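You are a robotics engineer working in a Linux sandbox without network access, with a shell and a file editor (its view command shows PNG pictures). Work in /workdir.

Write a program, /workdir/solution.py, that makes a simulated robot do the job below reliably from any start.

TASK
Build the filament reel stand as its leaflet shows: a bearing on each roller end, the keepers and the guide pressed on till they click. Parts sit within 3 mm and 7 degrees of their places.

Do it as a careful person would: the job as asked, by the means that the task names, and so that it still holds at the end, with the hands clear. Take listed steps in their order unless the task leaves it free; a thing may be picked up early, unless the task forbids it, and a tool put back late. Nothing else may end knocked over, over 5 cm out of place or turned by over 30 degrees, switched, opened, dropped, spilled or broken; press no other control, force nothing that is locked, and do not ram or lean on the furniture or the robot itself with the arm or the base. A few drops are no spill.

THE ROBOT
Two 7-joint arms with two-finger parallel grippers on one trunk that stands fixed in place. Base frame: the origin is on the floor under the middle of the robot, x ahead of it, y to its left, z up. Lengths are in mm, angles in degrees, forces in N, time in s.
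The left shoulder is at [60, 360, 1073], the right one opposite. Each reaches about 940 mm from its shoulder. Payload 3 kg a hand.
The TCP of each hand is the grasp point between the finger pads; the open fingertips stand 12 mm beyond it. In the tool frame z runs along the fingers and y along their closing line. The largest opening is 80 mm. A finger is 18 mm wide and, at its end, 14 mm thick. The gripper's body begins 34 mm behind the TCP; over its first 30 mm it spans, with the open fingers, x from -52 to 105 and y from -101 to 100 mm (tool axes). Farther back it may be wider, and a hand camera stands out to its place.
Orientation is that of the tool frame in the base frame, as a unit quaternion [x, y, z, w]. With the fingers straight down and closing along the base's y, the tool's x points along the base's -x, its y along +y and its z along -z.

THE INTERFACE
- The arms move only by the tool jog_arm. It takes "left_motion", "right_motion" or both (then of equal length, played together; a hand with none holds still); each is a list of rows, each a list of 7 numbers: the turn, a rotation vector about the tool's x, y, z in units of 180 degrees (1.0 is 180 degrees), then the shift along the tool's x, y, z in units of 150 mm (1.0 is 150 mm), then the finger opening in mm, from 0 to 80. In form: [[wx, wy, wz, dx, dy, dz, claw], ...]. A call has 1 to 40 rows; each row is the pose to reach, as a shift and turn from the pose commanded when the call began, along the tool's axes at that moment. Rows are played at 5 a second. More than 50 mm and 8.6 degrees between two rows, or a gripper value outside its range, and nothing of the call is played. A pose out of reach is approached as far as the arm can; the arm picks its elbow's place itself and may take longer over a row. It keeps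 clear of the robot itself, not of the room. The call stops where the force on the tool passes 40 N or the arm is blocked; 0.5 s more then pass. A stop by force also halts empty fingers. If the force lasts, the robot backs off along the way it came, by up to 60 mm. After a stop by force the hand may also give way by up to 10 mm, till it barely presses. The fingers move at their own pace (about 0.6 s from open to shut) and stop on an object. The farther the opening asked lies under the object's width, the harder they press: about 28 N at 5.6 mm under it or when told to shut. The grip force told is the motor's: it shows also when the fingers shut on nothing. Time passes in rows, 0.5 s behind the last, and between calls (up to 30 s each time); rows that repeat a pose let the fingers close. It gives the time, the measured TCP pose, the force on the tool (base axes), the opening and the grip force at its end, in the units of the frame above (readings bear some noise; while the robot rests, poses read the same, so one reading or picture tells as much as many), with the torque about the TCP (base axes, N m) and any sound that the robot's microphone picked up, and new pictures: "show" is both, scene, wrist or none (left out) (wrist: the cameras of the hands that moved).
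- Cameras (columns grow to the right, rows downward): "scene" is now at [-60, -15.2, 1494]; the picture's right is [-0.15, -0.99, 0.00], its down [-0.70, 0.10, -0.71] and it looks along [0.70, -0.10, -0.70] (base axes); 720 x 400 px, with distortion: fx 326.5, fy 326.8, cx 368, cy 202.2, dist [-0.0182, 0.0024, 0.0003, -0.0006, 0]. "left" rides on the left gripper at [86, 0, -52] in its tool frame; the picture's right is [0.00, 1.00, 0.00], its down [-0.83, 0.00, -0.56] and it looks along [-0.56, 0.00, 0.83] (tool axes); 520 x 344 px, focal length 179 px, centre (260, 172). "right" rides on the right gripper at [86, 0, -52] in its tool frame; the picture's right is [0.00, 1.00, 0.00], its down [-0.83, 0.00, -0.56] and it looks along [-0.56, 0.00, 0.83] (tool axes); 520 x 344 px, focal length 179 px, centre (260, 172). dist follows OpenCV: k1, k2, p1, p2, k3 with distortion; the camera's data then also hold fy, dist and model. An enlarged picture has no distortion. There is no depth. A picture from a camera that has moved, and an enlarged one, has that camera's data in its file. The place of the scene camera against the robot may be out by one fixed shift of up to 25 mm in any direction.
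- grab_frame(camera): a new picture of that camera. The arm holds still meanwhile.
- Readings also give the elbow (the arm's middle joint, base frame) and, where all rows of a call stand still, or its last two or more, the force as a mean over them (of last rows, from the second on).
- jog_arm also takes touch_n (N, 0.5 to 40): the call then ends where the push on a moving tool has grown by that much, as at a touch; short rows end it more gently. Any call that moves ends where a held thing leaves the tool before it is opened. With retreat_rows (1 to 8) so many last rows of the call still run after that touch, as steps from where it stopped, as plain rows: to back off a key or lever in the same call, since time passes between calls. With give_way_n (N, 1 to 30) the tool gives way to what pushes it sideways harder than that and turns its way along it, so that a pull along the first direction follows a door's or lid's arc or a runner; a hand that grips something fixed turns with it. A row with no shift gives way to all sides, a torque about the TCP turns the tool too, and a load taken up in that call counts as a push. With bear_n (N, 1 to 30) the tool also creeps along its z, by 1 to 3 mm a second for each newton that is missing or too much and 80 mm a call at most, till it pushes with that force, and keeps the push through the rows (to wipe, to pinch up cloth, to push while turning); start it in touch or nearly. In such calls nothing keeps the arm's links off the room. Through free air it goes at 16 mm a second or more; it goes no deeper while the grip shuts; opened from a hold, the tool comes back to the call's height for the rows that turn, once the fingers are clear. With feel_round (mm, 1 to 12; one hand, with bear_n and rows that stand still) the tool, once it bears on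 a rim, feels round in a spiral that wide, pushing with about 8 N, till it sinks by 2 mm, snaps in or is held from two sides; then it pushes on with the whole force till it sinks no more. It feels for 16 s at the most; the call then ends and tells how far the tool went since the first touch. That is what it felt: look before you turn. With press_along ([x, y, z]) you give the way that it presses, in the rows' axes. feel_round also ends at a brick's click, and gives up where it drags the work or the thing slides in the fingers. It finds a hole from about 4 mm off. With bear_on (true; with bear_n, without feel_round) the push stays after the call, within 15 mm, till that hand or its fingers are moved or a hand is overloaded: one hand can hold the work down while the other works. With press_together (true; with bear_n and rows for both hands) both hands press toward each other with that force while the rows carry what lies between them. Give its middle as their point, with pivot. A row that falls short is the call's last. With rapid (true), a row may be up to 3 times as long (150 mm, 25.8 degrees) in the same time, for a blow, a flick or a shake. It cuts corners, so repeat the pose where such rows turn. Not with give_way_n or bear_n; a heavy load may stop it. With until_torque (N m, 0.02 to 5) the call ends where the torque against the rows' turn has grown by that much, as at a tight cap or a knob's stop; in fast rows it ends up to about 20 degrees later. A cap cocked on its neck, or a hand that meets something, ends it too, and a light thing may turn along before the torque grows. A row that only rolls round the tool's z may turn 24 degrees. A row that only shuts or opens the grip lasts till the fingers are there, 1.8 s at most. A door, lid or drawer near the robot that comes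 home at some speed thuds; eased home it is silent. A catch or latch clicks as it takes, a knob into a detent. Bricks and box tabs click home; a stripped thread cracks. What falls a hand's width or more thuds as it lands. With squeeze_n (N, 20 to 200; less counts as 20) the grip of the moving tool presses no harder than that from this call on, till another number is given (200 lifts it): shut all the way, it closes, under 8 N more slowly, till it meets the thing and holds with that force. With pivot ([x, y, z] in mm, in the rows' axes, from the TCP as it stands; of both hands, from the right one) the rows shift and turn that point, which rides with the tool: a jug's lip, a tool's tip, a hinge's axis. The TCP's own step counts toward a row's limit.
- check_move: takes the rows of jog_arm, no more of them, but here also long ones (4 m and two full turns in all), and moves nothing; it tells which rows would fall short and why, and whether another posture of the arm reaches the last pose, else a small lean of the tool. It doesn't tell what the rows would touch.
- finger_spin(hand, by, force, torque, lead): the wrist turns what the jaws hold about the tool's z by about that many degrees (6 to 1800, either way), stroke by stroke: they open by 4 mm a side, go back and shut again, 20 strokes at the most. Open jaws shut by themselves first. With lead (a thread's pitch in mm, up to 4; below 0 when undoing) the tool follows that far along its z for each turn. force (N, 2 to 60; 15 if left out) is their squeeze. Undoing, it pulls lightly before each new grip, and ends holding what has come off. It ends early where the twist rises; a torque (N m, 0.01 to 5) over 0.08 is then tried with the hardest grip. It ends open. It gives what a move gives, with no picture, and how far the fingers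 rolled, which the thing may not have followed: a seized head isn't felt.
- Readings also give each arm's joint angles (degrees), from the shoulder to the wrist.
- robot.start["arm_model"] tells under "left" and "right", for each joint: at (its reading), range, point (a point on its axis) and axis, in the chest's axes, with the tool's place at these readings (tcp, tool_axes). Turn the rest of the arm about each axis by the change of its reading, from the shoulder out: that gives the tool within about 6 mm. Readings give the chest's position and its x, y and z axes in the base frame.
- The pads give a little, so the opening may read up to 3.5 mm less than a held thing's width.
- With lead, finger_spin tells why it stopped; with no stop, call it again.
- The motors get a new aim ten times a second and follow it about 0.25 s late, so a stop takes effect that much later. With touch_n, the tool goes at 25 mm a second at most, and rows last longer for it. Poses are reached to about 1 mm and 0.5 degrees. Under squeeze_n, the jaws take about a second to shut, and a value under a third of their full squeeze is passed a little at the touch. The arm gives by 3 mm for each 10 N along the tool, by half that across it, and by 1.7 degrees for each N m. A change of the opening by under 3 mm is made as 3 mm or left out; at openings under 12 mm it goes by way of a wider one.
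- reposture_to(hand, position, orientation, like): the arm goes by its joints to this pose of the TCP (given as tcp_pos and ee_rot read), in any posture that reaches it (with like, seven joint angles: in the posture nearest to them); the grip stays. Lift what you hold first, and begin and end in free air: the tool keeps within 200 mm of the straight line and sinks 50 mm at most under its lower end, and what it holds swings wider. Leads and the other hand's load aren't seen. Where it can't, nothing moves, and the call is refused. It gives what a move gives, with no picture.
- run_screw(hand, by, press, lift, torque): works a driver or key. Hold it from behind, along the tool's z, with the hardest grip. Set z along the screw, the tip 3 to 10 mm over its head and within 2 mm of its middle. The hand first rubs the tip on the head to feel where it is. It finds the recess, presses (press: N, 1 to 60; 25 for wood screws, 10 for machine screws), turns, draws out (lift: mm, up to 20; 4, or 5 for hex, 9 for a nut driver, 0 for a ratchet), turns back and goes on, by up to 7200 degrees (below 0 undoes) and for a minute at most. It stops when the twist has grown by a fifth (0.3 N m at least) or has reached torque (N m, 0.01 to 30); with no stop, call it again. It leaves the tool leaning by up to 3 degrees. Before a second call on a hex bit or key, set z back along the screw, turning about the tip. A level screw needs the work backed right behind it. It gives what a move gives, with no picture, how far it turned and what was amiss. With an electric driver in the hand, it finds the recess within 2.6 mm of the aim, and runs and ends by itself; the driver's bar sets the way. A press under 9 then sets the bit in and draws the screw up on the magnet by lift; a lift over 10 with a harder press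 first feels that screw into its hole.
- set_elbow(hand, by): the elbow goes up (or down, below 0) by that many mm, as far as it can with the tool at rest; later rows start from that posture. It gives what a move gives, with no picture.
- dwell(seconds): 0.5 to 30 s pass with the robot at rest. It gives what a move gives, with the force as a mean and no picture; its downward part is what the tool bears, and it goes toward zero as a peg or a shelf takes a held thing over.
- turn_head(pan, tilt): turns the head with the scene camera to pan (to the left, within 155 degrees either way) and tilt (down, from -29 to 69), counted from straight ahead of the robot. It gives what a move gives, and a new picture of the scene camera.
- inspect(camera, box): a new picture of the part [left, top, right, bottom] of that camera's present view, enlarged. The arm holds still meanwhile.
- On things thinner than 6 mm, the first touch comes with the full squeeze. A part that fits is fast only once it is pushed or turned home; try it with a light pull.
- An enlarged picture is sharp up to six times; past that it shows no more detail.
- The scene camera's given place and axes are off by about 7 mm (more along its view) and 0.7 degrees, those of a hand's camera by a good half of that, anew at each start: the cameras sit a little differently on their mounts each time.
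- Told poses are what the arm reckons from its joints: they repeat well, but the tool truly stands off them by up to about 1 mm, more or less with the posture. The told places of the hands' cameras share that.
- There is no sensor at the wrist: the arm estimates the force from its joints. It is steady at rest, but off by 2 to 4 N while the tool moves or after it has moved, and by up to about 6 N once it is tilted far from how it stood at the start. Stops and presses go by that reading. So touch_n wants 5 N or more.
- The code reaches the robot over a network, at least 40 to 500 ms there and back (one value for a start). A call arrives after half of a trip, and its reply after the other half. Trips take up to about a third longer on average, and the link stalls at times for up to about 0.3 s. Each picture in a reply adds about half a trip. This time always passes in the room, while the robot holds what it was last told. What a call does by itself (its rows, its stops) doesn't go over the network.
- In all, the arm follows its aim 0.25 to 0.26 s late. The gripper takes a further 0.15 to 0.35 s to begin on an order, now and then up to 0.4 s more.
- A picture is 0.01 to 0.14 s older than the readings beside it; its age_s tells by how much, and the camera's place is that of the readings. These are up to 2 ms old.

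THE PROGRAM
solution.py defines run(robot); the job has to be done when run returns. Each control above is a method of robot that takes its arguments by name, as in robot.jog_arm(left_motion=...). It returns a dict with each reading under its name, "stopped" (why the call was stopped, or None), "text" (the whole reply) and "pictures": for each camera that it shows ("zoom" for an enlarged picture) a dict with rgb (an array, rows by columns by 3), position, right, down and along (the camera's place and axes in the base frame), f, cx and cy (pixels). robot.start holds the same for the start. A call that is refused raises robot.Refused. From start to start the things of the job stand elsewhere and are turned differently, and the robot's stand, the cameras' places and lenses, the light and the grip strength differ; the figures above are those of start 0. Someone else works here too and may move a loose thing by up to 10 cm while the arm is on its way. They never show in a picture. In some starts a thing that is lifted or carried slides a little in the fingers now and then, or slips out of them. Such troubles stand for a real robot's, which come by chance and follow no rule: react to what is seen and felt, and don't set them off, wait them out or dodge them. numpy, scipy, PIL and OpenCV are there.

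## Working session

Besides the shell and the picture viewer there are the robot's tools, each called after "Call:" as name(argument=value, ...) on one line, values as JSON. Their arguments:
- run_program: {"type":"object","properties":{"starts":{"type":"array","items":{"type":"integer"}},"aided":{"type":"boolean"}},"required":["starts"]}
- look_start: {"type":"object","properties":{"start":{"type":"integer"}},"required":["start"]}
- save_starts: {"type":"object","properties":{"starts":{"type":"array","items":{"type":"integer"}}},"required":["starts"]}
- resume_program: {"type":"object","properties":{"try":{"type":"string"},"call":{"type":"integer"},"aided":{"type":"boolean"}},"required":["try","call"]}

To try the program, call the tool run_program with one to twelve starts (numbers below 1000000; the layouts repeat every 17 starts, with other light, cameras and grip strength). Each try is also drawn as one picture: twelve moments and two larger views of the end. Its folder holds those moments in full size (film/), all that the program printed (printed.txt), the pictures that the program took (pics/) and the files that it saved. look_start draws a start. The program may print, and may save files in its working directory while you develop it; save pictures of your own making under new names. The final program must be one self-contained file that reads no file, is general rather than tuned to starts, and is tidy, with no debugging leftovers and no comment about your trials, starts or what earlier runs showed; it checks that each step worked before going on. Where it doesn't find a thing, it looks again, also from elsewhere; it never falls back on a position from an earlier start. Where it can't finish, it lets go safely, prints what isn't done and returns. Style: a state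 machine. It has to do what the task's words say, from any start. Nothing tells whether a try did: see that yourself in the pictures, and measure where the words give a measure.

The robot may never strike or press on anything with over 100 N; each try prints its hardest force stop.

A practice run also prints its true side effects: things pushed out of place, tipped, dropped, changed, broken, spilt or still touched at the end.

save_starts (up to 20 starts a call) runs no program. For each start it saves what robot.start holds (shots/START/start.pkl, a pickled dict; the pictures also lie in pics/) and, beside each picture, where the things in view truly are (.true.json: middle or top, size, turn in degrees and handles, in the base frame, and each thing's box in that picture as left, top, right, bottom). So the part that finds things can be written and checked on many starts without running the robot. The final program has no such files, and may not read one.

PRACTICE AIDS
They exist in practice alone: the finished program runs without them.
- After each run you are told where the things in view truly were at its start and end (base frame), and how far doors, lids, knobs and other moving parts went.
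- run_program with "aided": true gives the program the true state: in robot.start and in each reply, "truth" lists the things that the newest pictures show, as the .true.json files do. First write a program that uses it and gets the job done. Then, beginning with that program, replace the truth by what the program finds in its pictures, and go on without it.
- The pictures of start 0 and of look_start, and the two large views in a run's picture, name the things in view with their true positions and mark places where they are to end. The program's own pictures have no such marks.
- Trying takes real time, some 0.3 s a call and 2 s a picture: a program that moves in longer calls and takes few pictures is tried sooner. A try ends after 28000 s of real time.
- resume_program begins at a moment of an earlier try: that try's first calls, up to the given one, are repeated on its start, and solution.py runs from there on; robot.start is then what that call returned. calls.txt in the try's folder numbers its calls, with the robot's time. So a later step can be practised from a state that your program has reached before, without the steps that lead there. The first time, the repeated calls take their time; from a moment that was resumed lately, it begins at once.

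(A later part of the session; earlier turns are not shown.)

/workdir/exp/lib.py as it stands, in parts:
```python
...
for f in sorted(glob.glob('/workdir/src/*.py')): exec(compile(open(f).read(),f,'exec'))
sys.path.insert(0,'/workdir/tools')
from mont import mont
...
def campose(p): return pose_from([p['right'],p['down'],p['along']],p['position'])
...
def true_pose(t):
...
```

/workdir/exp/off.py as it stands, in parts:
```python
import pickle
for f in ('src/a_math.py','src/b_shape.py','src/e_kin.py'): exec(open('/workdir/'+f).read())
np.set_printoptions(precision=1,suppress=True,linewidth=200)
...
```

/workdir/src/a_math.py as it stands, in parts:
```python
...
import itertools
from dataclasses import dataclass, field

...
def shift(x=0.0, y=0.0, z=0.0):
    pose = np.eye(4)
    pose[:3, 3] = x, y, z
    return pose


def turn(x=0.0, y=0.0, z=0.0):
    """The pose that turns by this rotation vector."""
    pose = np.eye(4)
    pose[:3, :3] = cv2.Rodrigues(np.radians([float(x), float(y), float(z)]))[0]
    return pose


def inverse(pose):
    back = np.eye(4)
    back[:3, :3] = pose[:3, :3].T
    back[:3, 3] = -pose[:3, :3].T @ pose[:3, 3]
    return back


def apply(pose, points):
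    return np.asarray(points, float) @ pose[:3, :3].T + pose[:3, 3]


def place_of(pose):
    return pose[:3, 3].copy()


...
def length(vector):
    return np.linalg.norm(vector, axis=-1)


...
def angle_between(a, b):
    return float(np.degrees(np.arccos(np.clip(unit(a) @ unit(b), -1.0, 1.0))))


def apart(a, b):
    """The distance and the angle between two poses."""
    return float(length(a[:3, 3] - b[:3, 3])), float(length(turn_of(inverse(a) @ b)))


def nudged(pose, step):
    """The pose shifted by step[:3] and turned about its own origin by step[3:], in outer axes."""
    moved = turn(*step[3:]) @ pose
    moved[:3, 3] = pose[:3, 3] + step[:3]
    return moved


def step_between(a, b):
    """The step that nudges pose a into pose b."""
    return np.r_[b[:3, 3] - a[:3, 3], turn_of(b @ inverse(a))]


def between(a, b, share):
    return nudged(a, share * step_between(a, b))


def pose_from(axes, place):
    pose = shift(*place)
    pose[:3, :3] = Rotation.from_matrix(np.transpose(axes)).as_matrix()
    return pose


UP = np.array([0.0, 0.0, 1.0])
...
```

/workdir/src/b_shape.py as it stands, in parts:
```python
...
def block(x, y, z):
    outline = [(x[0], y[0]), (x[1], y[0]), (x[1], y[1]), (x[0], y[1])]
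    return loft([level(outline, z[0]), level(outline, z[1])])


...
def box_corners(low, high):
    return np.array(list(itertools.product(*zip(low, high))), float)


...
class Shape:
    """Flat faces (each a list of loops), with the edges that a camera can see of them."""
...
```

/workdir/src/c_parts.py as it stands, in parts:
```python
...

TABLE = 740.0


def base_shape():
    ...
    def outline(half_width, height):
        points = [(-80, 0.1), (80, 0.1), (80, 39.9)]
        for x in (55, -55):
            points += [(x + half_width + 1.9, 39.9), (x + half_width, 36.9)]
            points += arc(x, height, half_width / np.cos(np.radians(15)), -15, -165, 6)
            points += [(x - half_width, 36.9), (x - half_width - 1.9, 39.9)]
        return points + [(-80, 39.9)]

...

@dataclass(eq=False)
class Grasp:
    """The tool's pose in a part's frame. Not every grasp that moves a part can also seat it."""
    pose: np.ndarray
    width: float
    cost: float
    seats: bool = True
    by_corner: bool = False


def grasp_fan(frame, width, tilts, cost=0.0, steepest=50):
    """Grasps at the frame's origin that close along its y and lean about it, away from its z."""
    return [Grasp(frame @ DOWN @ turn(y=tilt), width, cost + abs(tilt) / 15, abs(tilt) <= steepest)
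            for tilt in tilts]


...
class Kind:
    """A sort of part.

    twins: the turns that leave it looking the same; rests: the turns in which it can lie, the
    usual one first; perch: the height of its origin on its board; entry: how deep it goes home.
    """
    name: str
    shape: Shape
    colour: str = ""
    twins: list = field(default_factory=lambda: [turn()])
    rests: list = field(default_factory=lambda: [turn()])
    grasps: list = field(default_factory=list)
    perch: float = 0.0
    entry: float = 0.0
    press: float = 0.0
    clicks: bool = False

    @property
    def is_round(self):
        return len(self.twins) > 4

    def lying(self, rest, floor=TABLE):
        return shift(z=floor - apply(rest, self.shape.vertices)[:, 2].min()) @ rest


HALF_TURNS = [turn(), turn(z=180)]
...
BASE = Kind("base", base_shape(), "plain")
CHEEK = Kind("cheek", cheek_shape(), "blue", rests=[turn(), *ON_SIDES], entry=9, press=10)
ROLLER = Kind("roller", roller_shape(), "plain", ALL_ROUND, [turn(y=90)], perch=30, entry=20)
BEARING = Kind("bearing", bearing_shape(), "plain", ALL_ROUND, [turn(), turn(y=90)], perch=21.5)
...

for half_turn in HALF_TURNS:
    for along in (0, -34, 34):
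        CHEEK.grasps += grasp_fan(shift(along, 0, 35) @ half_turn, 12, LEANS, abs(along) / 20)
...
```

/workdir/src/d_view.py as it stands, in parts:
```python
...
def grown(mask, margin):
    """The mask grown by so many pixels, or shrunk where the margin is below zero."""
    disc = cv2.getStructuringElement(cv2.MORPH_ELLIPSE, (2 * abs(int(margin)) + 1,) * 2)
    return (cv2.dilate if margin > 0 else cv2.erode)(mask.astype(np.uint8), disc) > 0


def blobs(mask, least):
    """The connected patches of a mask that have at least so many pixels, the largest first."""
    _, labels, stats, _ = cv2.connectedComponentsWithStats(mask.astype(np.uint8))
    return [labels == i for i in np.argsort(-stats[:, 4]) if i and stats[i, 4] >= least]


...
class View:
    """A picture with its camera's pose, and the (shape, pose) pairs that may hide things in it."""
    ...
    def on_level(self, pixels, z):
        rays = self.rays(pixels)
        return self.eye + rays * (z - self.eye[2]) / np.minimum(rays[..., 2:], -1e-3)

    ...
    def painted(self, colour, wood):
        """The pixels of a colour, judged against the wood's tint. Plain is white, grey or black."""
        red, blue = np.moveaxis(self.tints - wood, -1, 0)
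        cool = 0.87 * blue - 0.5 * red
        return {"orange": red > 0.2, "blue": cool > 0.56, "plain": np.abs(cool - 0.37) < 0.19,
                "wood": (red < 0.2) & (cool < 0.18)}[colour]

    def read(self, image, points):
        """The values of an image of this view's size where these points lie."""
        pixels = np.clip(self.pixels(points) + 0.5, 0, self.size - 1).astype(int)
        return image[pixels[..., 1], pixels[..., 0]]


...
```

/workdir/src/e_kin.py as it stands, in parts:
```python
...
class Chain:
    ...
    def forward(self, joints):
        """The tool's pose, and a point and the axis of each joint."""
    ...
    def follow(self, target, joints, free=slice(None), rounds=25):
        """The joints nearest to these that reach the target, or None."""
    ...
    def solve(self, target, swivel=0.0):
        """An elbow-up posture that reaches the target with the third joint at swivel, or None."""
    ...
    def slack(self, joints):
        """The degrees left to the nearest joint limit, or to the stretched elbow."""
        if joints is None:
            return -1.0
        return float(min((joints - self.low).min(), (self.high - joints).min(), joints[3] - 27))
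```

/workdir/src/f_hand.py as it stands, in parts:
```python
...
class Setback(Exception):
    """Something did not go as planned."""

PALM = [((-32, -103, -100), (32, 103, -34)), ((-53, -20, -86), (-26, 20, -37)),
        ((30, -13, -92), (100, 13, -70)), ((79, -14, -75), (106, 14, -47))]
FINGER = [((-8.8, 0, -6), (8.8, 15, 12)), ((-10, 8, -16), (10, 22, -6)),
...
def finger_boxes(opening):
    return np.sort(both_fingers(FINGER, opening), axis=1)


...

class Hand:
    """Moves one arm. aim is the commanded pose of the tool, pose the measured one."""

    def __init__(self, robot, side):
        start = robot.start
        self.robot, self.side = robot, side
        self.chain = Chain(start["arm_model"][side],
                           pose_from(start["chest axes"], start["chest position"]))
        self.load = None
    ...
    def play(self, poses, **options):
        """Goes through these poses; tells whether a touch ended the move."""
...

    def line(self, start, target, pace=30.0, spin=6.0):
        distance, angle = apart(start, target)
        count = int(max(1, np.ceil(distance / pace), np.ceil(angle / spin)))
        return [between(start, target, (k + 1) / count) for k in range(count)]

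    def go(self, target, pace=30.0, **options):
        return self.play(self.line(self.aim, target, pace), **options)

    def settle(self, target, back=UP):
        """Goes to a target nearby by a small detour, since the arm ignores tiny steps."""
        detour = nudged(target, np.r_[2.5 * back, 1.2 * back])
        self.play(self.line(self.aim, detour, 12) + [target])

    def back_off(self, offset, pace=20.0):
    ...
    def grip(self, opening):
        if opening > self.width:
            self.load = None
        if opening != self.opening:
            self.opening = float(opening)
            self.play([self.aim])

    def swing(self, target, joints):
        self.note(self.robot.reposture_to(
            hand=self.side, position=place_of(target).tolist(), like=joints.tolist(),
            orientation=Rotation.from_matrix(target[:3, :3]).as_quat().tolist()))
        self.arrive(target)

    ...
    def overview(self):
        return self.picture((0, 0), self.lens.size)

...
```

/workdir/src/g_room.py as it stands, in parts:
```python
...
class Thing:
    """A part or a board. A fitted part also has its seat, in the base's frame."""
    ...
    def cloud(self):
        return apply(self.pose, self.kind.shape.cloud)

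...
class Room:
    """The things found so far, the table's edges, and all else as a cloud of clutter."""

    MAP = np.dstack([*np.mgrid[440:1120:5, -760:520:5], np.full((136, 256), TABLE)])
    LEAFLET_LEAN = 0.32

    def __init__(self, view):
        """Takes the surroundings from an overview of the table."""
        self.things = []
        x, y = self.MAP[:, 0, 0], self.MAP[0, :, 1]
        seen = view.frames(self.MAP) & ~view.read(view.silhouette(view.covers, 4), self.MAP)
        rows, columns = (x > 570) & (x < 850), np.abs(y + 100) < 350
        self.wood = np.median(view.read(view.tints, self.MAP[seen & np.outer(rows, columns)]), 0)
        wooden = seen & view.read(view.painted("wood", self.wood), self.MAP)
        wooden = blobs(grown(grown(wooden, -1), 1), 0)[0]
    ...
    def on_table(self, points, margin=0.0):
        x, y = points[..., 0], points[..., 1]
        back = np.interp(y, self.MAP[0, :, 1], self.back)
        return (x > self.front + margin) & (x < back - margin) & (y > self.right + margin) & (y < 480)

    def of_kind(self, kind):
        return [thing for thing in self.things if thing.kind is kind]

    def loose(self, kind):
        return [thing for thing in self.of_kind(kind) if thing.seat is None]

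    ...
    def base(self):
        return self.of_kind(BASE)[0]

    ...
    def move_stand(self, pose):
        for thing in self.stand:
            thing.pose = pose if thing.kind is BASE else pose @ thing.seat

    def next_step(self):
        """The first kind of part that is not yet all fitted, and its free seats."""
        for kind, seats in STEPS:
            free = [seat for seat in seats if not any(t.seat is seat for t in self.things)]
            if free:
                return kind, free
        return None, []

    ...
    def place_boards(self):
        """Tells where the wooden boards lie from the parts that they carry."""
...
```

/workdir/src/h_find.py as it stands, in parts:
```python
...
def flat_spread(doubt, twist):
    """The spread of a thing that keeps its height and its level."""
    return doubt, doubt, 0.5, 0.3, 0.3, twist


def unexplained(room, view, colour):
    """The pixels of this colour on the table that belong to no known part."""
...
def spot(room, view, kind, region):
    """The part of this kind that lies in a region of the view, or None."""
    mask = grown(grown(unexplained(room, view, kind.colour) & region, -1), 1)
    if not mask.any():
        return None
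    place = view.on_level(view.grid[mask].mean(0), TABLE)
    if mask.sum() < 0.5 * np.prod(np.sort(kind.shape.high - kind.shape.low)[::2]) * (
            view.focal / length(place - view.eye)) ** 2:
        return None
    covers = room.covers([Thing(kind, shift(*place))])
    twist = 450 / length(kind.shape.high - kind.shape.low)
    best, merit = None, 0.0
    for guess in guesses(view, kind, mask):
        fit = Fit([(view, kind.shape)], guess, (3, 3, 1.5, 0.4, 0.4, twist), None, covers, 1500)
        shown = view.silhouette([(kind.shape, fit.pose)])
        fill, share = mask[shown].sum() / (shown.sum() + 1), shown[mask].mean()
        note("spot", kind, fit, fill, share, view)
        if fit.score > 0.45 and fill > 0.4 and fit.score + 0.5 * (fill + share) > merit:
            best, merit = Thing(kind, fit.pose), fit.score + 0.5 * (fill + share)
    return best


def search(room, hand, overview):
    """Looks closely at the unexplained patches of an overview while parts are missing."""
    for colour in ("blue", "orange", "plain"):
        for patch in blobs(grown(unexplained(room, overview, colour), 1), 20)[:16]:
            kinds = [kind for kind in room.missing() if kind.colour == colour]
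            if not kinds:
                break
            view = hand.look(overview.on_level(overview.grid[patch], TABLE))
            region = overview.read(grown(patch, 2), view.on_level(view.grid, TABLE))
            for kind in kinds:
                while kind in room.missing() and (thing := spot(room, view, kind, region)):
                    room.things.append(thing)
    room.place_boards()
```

```bash
cd /workdir && python - <<'E'
def sub(p,*pairs):
    s=open(p).read()
    for a,b in zip(pairs[::2],pairs[1::2]):
        assert s.count(a)==1,(p,a,s.count(a))
        s=s.replace(a,b)
    open(p,'w').write(s)
open('tools/ed.py','w').write('''def sub(p,*pairs):
    p='/workdir/'+p;s=open(p).read()
    for a,b in zip(pairs[::2],pairs[1::2]):
        assert s.count(a)==1,(p,a,s.count(a))
        s=s.replace(a,b)
    open(p,'w').write(s)
def span(p,a,b,new):
    p='/workdir/'+p;s=open(p).read();assert s.count(a)==1,(a,s.count(a))
    i=s.index(a);j=s.index(b,i+1) if b else len(s)
    open(p,'w').write(s[:i]+new+s[j:])
''')
sub('src/d_view.py','"blue": cool > 0.56, "plain": np.abs(cool - 0.37) < 0.19','"blue": cool > 0.52, "plain": np.abs(cool - 0.35) < 0.17')
sub('src/e_kin.py','joints[3] - 27','joints[3] - 43')
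sub('src/f_hand.py','''PALM = [((-32, -103, -100), (32, 103, -34)), ((-53, -20, -86), (-26, 20, -37)),
        ((30, -13, -92), (100, 13, -70)), ((79, -14, -75), (106, 14, -47))]''','''PALM = [((-22, -103, -55), (22, 103, -34)), ((-28, -103, -160), (28, 103, -55)),
        ((-45, -45, -160), (45, 45, -100)), ((-53, -20, -86), (-22, 20, -37)),
        ((28, -13, -92), (100, 13, -70)), ((79, -14, -75), (106, 14, -47))]''')
sub('src/c_parts.py','''    twins: the turns that leave it looking the same; rests: the turns in which it can lie, the
    usual one first; perch: the height of its origin on its board; entry: how deep it goes home.
''','''    twins: the turns that leave it looking the same; rests: the turns in which it can lie, the
    usual one first; tips: the ways in which closing fingers may tip it; perch: the height of its
    origin on its board; entry: how deep it goes home; press: the force that this takes.
''','''    grasps: list = field(default_factory=list)
''','''    tips: list = field(default_factory=lambda: [turn()])
    grasps: list = field(default_factory=list)
''','''for half_turn in HALF_TURNS:
    for along''','''CHEEK.tips += [shift(z=35) @ turn(x=x) @ shift(z=-35) for x in (10, -10, 17, -17, 24, -24)]
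for half_turn in HALF_TURNS:
    for along''','cost + abs(tilt) / 15, abs(tilt) <= steepest)\n            for tilt in tilts]','cost + abs(tilt) / 30, abs(tilt) <= steepest)\n            for tilt in tilts]')
sub('src/g_room.py','''        return (x > self.front + margin) & (x < back - margin) & (y > self.right + margin) & (y < 480)''',
'''        inside = (x > self.front + margin) & (x < back - margin) & (y > self.right + margin)
        return inside & (y < self.LEFT_END)''','''    LEAFLET_LEAN = 0.32
''','''    LEAFLET_LEAN = 0.32
    LEFT_END = 380
''')
sub('src/h_find.py','(3, 3, 1.5, 0.4, 0.4, twist)','flat_spread(3, twist)','return doubt, doubt, 0.5, 0.3, 0.3, twist','return doubt, doubt, 0.1, 0.1, 0.1, twist',
'''        if fit.score > 0.45 and fill > 0.4 and fit.score + 0.5 * (fill + share) > merit:
            best, merit = Thing(kind, fit.pose), fit.score + 0.5 * (fill + share)''','''        if fit.merit > 0.5 and fill > 0.4 and fit.merit + 0.5 * (fill + share) > merit:
            best, merit = Thing(kind, fit.pose), fit.merit + 0.5 * (fill + share)''','best, merit = None, 0.0','best, merit = None, 1.2',
'''        for patch in blobs(grown(unexplained(room, overview, colour), 1), 20)[:16]:
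''','''        patches = blobs(grown(unexplained(room, overview, colour), 1), 20)
        patches.sort(key=lambda patch: length(
            overview.on_level(overview.grid[patch].mean(0), TABLE) - WORKPLACE) - patch.sum() / 3)
        for patch in patches[:16]:
''')
sub('src/c_parts.py','TABLE = 740.0\n','TABLE = 740.0\nWORKPLACE = np.array([670.0, -110.0, TABLE])\n')
E
cat > src/i_plan.py <<'E'


# ---------------------------------------------------------------- planning grasps and paths

CRUISE = TABLE + 80
SPARE_OPENING = 11


class Obstacles:
    """Some things and the fixed surroundings. Gaps to them are told less a safety margin."""

    def __init__(self, room, things):
        self.wall = room.right - 12
        self.points = np.vstack([room.clutter] + [thing.cloud for thing in things])
        self.tree = cKDTree(self.points, balanced_tree=False)

    def gap(self, points, radius=0.0):
        nearest = self.tree.query(points, distance_upper_bound=radius + 40)[0].min()
        return min(nearest, points[:, 1].min() - self.wall, points[:, 2].min() - TABLE) - radius

    def hand_gap(self, tool, opening):
        boxes = np.vstack([finger_boxes(opening), PALM])
        margins = np.r_[[1.0] * 6, [3.5] * len(PALM)]
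        middles, halves = boxes.mean(1), np.ptp(boxes, axis=1) / 2
        lowest = (apply(tool, middles) - halves @ np.abs(tool[:3, :3]).T).min(0)
        gap = min(lowest[1] - self.wall - 5, 4 * (lowest[2] - TABLE - 0.8), 30)
        if gap < 0:
            return gap
        local = apply(inverse(tool), self.points)
        local = local[(np.abs(local - (26, 0, -74)) < (110, 133, 116)).all(1)].astype(np.float32)
        outside = np.maximum(np.abs(local[:, None] - middles) - halves, 0)
        return (length(outside) - margins).min(initial=gap)

    def arm_gap(self, chain, joints):
        tool, points, axes = chain.forward(joints)
        balls = [points[i] + side * axes[i] for i in (3, 5) for side in (-65, 0, 65)]
        balls += [(points[3] + points[5]) / 2, apply(tool, (0, 0, -205))]
        return self.gap(np.array(balls), 68)


@dataclass
class Reach:
    """A way to have the tool on a part: at the part's pose @ twin @ tip @ grip."""
    twin: np.ndarray
    tip: np.ndarray
    grip: np.ndarray
    joints: np.ndarray
    cost: float

    def tool(self, pose):
        return pose @ self.twin @ self.tip @ self.grip


@dataclass
class Plan:
    """A part goes to its seat or to a spot on the table, or it drags the stand along a path."""
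    hand: Hand
    thing: Thing
    grasp: Grasp
    pick: Reach
    place: Reach = None
    seat: np.ndarray = None
    spot: np.ndarray = None
    path: list = None

    @property
    def cost(self):
        return self.grasp.cost + self.pick.cost + (self.place.cost if self.place else 0)


def posture_for(hand, tool, obstacles):
    """The easiest joints for a pose of the tool, and their cost."""
    best = None, np.inf
    for swivel in (0, -25, 25, -50, 50):
        if abs(swivel) / 50 >= best[1]:
            break
        joints = hand.chain.solve(tool, swivel)
        slack = hand.chain.slack(joints)
        if slack > 5 and (gap := obstacles.arm_gap(hand.chain, joints)) > 0:
            cost = abs(swivel) / 50 + max(0, 16 - slack) / 4 + max(0, 25 - gap) / 10
            best = min(best, (joints, cost), key=lambda option: option[1])
    return best


def lowest_finger(tool):
    return apply(tool, [(-8.8, 0, 12), (8.8, 0, 12)])[:, 2].min()


def best_reach(hand, obstacles, kind, pose, grasp, grip, tips=(turn(),), offsets=((0, 0, 0),),
               spare=0.0):
    """The easiest way to a part at this pose that is free at all the offsets, or None."""
    options, best = [], None
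    for twin, tip in itertools.product(kind.twins, tips):
        part = pose @ twin @ tip
        rise = np.clip(TABLE + 2.5 - lowest_finger(part @ grip), 0, 11)
        tool = shift(z=rise) @ part @ grip
        if tool[2, 2] < -0.3 and abs(tool[2, 1]) < (0.1 if grasp.by_corner else 0.45):
            cost = 7 * abs(tool[2, 1]) + angle_between(tool[:3, 2], -UP) / 30
            options.append((cost, twin, tip, inverse(part) @ tool, tool))
    for cost, twin, tip, raised, tool in sorted(options, key=lambda option: option[0]):
        if best and cost > best.cost - 0.2:
            break
        gap = min(obstacles.hand_gap(shift(*offset) @ tool, grasp.width + SPARE_OPENING)
                  for offset in offsets) - spare
        cost += max(0, 5 - gap) / 3
        if gap > 0 and not (best and cost > best.cost):
            joints, strain = posture_for(hand, tool, obstacles)
            if cost + strain < (best.cost if best else np.inf):
                best = Reach(twin, tip, raised, joints, cost + strain)
    return best


def picks(room, hands, things, seating=True):
    """All ways to pick up one of these things, the easiest first."""
    plans = []
    for thing in things:
        obstacles = Obstacles(room, [other for other in room.things if other is not thing])
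        for hand, grasp in itertools.product(hands, thing.kind.grasps):
            if grasp.seats or not seating:
                pick = best_reach(hand, obstacles, thing.kind, thing.pose, grasp, grasp.pose,
                                  thing.kind.tips)
                plans += [Plan(hand, thing, grasp, pick)] if pick else []
    return sorted(plans, key=lambda plan: plan.cost)


def placing(plan, obstacles, pose, spare=0.0):
    """How the plan's hand brings its part to this pose. A bearing goes in along its axis."""
    kind = plan.thing.kind
    offsets = [out * pose[:3, 2] for out in ((9, 27) if kind is BEARING else (0,))]
    return best_reach(plan.hand, obstacles, kind, pose, plan.grasp, plan.pick.grip,
                      offsets=offsets, spare=spare)


def plan_seating(room, options, seats):
    """The easiest way from one of these picks straight to a seat, for the most awkward part."""
    best = {}
    for thing in {plan.thing for plan in options}:
        obstacles = Obstacles(room, [other for other in room.things if other is not thing])
        for plan, seat in itertools.product([p for p in options if p.thing is thing], seats):
            if thing in best and plan.cost > best[thing].cost:
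                break
            place = placing(plan, obstacles, room.base.pose @ seat)
            if place and (thing not in best or plan.cost + place.cost < best[thing].cost):
                best[thing] = replace(plan, place=place, seat=seat)
    choose = max if options and options[0].thing.kind is CHEEK else min
    return choose(best.values(), key=lambda plan: plan.cost, default=None)


def plan_set_down(room, options, preference, serves=lambda pose: True):
    """A way to stand one of the picked parts on the free spot that the preference rates lowest."""
    spots = Room.MAP[::5, ::5].reshape(-1, 3)
    for plan in options[:12]:
        kind = plan.thing.kind
        obstacles = Obstacles(room, [other for other in room.things if other is not plan.thing])
        flat = cKDTree(obstacles.points[:, :2])
        poses = [shift(*spot[:2]) @ turn(z=yaw) @ kind.lying(kind.rests[0])
                 for spot in sorted(spots[room.on_table(spots, 30)], key=preference)
                 for yaw in range(0, 360, 45)]
        free = (pose for pose in poses
                if room.on_table(outline := apply(pose, kind.shape.cloud[::8]), 15).all()
                and flat.query(outline[:, :2], distance_upper_bound=30)[0].min() > 28)
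        for pose in itertools.islice(free, 120):
            place = placing(plan, obstacles, pose)
            if place and place.cost < 5 and serves(replace(plan.thing, pose=pose)):
                return replace(plan, place=place, spot=pose)
    return None


def sliding_paths(start, end):
    """Level paths in short steps: straight there, shifting first, and turning first."""
    step = step_between(start, end)
    for corners in ([], [nudged(start, step * (1, 1, 1, 0, 0, 0))],
                    [nudged(start, step * (0, 0, 0, 1, 1, 1))]):
        stops = [start, *corners, end]
        yield [pose for a, b in zip(stops, stops[1:]) for pose in line(a, b, 8, 4)]


def plan_drag(room, hands, options, seats):
    """A way to slide the stand to where as many of the seats as can be are in reach."""
    start, others = room.base.pose, [thing for thing in room.things if thing not in room.stand]
    around, own = Obstacles(room, others), Obstacles(room, room.stand)
    flat = cKDTree(around.points[:, :2])
    rim = BASE.shape.cloud[BASE.shape.cloud[:, 2] < 3][::2]

    def clearance(pose):
        points = apply(pose, rim)
        gap = flat.query(points[:, :2], distance_upper_bound=20)[0].min()
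        return gap if room.on_table(points, -10).all() else -1

    def served(pose):
        return sum(any(around.hand_gap(pose @ shift(*27 * out) @ tool, 40) > 4
                       and around.hand_gap(pose @ tool, 40) > 4
                       and posture_for(hand, pose @ tool, around)[1] < 2
                       for hand, tool, out in ways) for ways in approaches)

    def follows(plan, path):
        joints, tool = plan.pick.joints, plan.pick.tool(plan.thing.seat)
        for pose in path[::-2][::-1]:
            joints = plan.hand.chain.follow(pose @ tool, joints)
            if (plan.hand.chain.slack(joints) < 8 or around.hand_gap(pose @ tool, 25) < 2
                    or around.arm_gap(plan.hand.chain, joints) < 5):
                return False
        return True

    distinct = list({(plan.hand, plan.grasp): plan for plan in options}.values())[:8]
    approaches = [[(plan.hand, tool, seat[:3, 2] * plan.grasp.by_corner)
                   for plan in distinct for twin in plan.thing.kind.twins
                   if abs((tool := seat @ twin @ plan.pick.grip)[2, 1]) < 0.1 and tool[2, 2] < 0
                   and own.hand_gap(start @ shift(*9 * seat[:3, 2] * plan.grasp.by_corner) @ tool,
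                                    plan.grasp.width + SPARE_OPENING) > 0] for seat in seats]
    goals = [shift(x, y, start[2, 3]) @ turn(z=yaw) for x in range(610, 790, 22)
             for y in range(-330, 140, 18) for yaw in range(0, 360, 15)]
    goals.sort(key=lambda goal: np.dot(apart(start, goal), (0.01, 0.006)) + 2 * abs(goal[1, 0])
               + length(place_of(goal) - WORKPLACE) / 100)
    handles = picks(room, hands, room.of_kind(CHEEK))[:30]
    least, best, most = min(7, clearance(start) - 1), None, 0
    for goal in goals:
        if most < len(seats) and clearance(goal) > 12 and (count := served(goal)) > most:
            paths = [path for path in sliding_paths(start, goal)
                     if min(map(clearance, path)) > least]
            for path, plan in itertools.product(paths, handles):
                if follows(plan, path):
                    best, most = replace(plan, path=path), count
                    break
    return best


def lifted(hand, tool, height=CRUISE):
    """The tool's pose, raised until the hand and its load are above this height."""
    points = [box_corners(*box) for box in np.vstack([finger_boxes(hand.opening), PALM])]
    if hand.load:
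        points.append(apply(hand.load.hold, hand.load.thing.kind.shape.corners))
    return shift(z=max(0, height - apply(tool, np.vstack(points))[:, 2].min())) @ tool


def travel(room, hand, target, joints=None):
    """Brings the tool to cruising height above the target, clear of everything on the way."""
    load, chain = hand.load, hand.chain
    obstacles = Obstacles(room, [t for t in room.things if not (load and t is load.thing)])
    if joints is None and (joints := posture_for(hand, target, obstacles)[0]) is None:
        raise Setback(f"the {hand.side} arm has no posture for its goal")

    def gap(joints):
        tool = chain.forward(joints)[0]
        gaps = [obstacles.hand_gap(tool, hand.opening), obstacles.arm_gap(chain, joints)]
        if load:
            gaps.append(obstacles.gap(apply(tool @ load.hold, load.thing.kind.shape.cloud[::3])))
        return min(gaps)

    ends, ways = [lifted(hand, hand.aim), lifted(hand, target)], []
    for rise, inward in ((0, 0), (35, 0), (50, 0.3), (90, 0.6), (130, 0.9)):
        vias = [shift(*inward * (WORKPLACE - (60, 0, 0) - place_of(end))[:2], rise) @ end
                for end in ends]
        first, last = chain.follow(vias[0], hand.joints), chain.follow(vias[1], joints)
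        if first is not None and chain.slack(last) > 1:
            count = int(np.abs(last - first).max() / 5) + 5
            gaps = [gap(joints) for joints in np.linspace(first, last, count)]
            ways.append((min(gaps), vias, last))
            if min(gaps) > min(16, max(4, gaps[0] - 2), max(4, gaps[-1] - 2)):
                break
    least, vias, last = max(ways, key=lambda way: way[0], default=(0, None, None))
    if least <= 0:
        raise Setback(f"the {hand.side} arm has no free way")
    hand.through(ends[0], vias[0])
    hand.swing(vias[1], last)
    hand.through(ends[1])
E
python - <<'E'
import sys;sys.path.insert(0,'/workdir/tools')
from ed import *
sub('src/a_math.py','dataclass, field','dataclass, field, replace','def pose_from(','''def line(start, end, pace, spin=6.0):
    """The poses from start (left out) to end, in steps of at most this shift and turn."""
    distance, angle = apart(start, end)
    count = int(max(1, np.ceil(distance / pace), np.ceil(angle / spin)))
    return [between(start, end, (k + 1) / count) for k in range(count)]


def pose_from(''')
span('src/f_hand.py','    def line(self','    def settle','''    def go(self, target, pace=30.0, **options):
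        return self.play(line(self.aim, target, pace), **options)

    def through(self, *stops):
        self.play([pose for a, b in zip([self.aim, *stops], stops) if max(apart(a, b)) > 0.01
                   for pose in line(a, b, 25)])

''')
sub('src/f_hand.py','self.line(self.aim, detour','line(self.aim, detour','class Hand:','''@dataclass
class Load:
    """A thing in the fingers; hold is its pose in the tool's frame."""
    thing: "Thing"
    grasp: Grasp
    hold: np.ndarray


class Hand:''')
E
cat > exp/p1.py <<'E'
exec(open('/workdir/exp/lib.py').read())
class R: pass
for s in map(int,sys.argv[1:]):
    r=R();r.start=pickle.load(open(f'shots/{s}/start.pkl','rb'))
    hands=[Hand(r,'right'),Hand(r,'left')]
    p=r.start['pictures']['right'];h=hands[0]
    g=Shape([f for lo,hi in [*finger_boxes(81)+[(-4,-4,-4),(4,4,4)],((-24,-103,-50),(24,103,-33))] for f in block(*zip(lo,hi))])
    room=Room(View(p,campose(p),[(g,h.pose)]))
    room.things=[Thing(*true_pose(t)) for t in layout_things(s) if true_pose(t)[0] and 'board' not in t['name']];room.place_boards()
    out=f'{s} ({room.back.min():.0f}):';t0=time.time()
    for it in range(25):
        kind,seats=room.next_step()
        if not kind: break
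        opts=picks(room,hands,room.loose(kind));plan=plan_seating(room,opts,seats)
        if plan:
            T=plan.pick.tool(plan.thing.pose)
            out+=f' {kind.name[:2]}{plan.hand.side[0].upper()}{angle_between(T[:3,2],-UP):.0f}/{plan.cost:.0f}'
            plan.thing.seat=plan.seat;room.move_stand(room.base.pose);continue
        if opts and kind in(ROLLER,BEARING) and (plan:=plan_drag(room,hands,opts,seats)):
            out+=f' DRAG{step_between(room.base.pose,plan.path[-1])[[0,1,5]].round().astype(int)}';room.move_stand(plan.path[-1]);continue
        out+=f' STUCK {kind.name} {len(opts)}';break
    print(out,f'{time.time()-t0:.0f}s',flush=True)
E
export OMP_NUM_THREADS=1 OPENBLAS_NUM_THREADS=1; (python exp/p1.py 0 1 2 3 4 5 6 7 8 > /tmp/a.txt 2>&1 & python exp/p1.py 9 10 11 12 13 14 15 16 >/tmp/b.txt 2>&1; wait); cat /tmp/a.txt /tmp/b.txt
```

```text
0 (992): chR10/1 chR0/0 roL0/0 roL20/2 beR55/4 beR55/4 DRAG[12 -6 68] beL55/3 beL55/3 keR0/0 keR0/0 poR10/1 guR0/0 9s
1 (892): chR17/3 chR0/0 roL0/0 roL20/2 beL55/3 beR55/4 DRAG[-28 -16 -94] beR55/3 beR50/4 keR0/0 keR0/0 poR0/0 guR0/0 7s
2 (982): chR20/5 chR0/0 roL10/1 roL20/2 beR55/4 beL60/5 beL60/5 DRAG[-17 -11 -58] beR55/3 keR0/0 keR0/0 poR0/0 guR0/0 6s
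3 (802): chR22/5 chR0/0 roL0/0 roR20/3 beR55/3 beR55/3 DRAG[-12  33  54] beL55/3 beL55/5 keR0/0 keR0/0 poR10/2 guR0/1 8s
4 (917): chR26/6 chR0/0 roL0/0 roL10/1 beL55/3 beL55/3 beR55/7 DRAG[ -2 -12 -64] beR50/5 keR0/0 keR0/1 poR0/0 guR30/3 7s
5 (967): chR17/3 chR0/0 roL10/1 DRAG[-27  60  76] roL20/4 beR55/3 beR55/3 beL55/4 DRAG[  0 -18 -15] beL55/9 keR0/0 keR0/0 poR10/1 guR0/3 10s
6 (957): chR10/2 chR0/0 roL0/0 DRAG[ 3  9 12] roL20/3 beR55/3 beL55/4 DRAG[-22  18   0] beR55/3 beL55/5 keR0/0 keR0/0 poR0/2 guR0/0 11s
7 (922): chR17/3 chR0/0 roL0/0 roL10/3 beR55/3 beR55/3 DRAG[-34 -30  50] beL55/3 beL55/3 keR0/1 keR0/2 STUCK post 0 8s
8 (817): chR17/3 chR0/0 roL0/0 roL20/2 beR55/3 beR55/3 beL55/3 beL55/3 keR0/0 keR0/1 poR10/2 guR10/1 4s
9 (992): chR0/0 chR0/0 roL0/1 roL10/1 beL60/5 DRAG[ 49  -3 -76] beR55/3 beL55/3 beR55/4 keR0/0 keR0/0 poR0/0 guR0/0 9s
10 (997): chR20/3 chR0/0 roL0/0 roL10/1 beL55/3 beR55/3 beL55/3 DRAG[ 13  30 -27] beR60/5 keR0/0 keR0/0 poR0/0 guR20/2 7s
11 (917): chR17/3 chR0/0 roL0/1 roL20/2 beR55/3 beL55/3 beL55/4 DRAG[-23  14  -2] beR55/3 keR0/0 keR0/0 poR0/0 guR0/0 6s
12 (882): chR20/3 chR0/0 roL0/0 roR25/7 beL55/3 beR60/5 DRAG[  2 -24  84] beL55/3 DRAG[ 0  0 15] beL55/3 keR0/0 keR0/0 poR10/1 guR10/1 14s
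13 (887): chR26/5 chR0/0 roL0/0 DRAG[-31  -6  14] roL20/3 beL55/3 beR60/6 beR60/6 DRAG[-22   0   0] beL55/4 keR0/0 keR0/1 poR0/0 guR30/3 10s
14 (857): chR24/5 chR0/0 roL0/0 DRAG[  -9   15 -107] roL0/0 beL55/3 beR55/3 beL60/5 DRAG[-22   0   0] beR50/5 keR0/0 keR0/1 STUCK post 0 10s
15 (937): chR26/7 chR0/0 roL0/0 roR20/2 beR55/3 beR55/3 beL55/3 DRAG[ -5 -25   5] beL55/4 keR0/0 keR30/5 poR10/1 guR30/5 8s
16 (802): chR24/6 chR0/0 roL0/0 DRAG[-4 28 62] roL20/3 beR55/3 beR55/3 beL55/3 DRAG[  0 -36   0] beL55/4 keR0/0 keR0/1 poR10/1 guR30/5 9s
```

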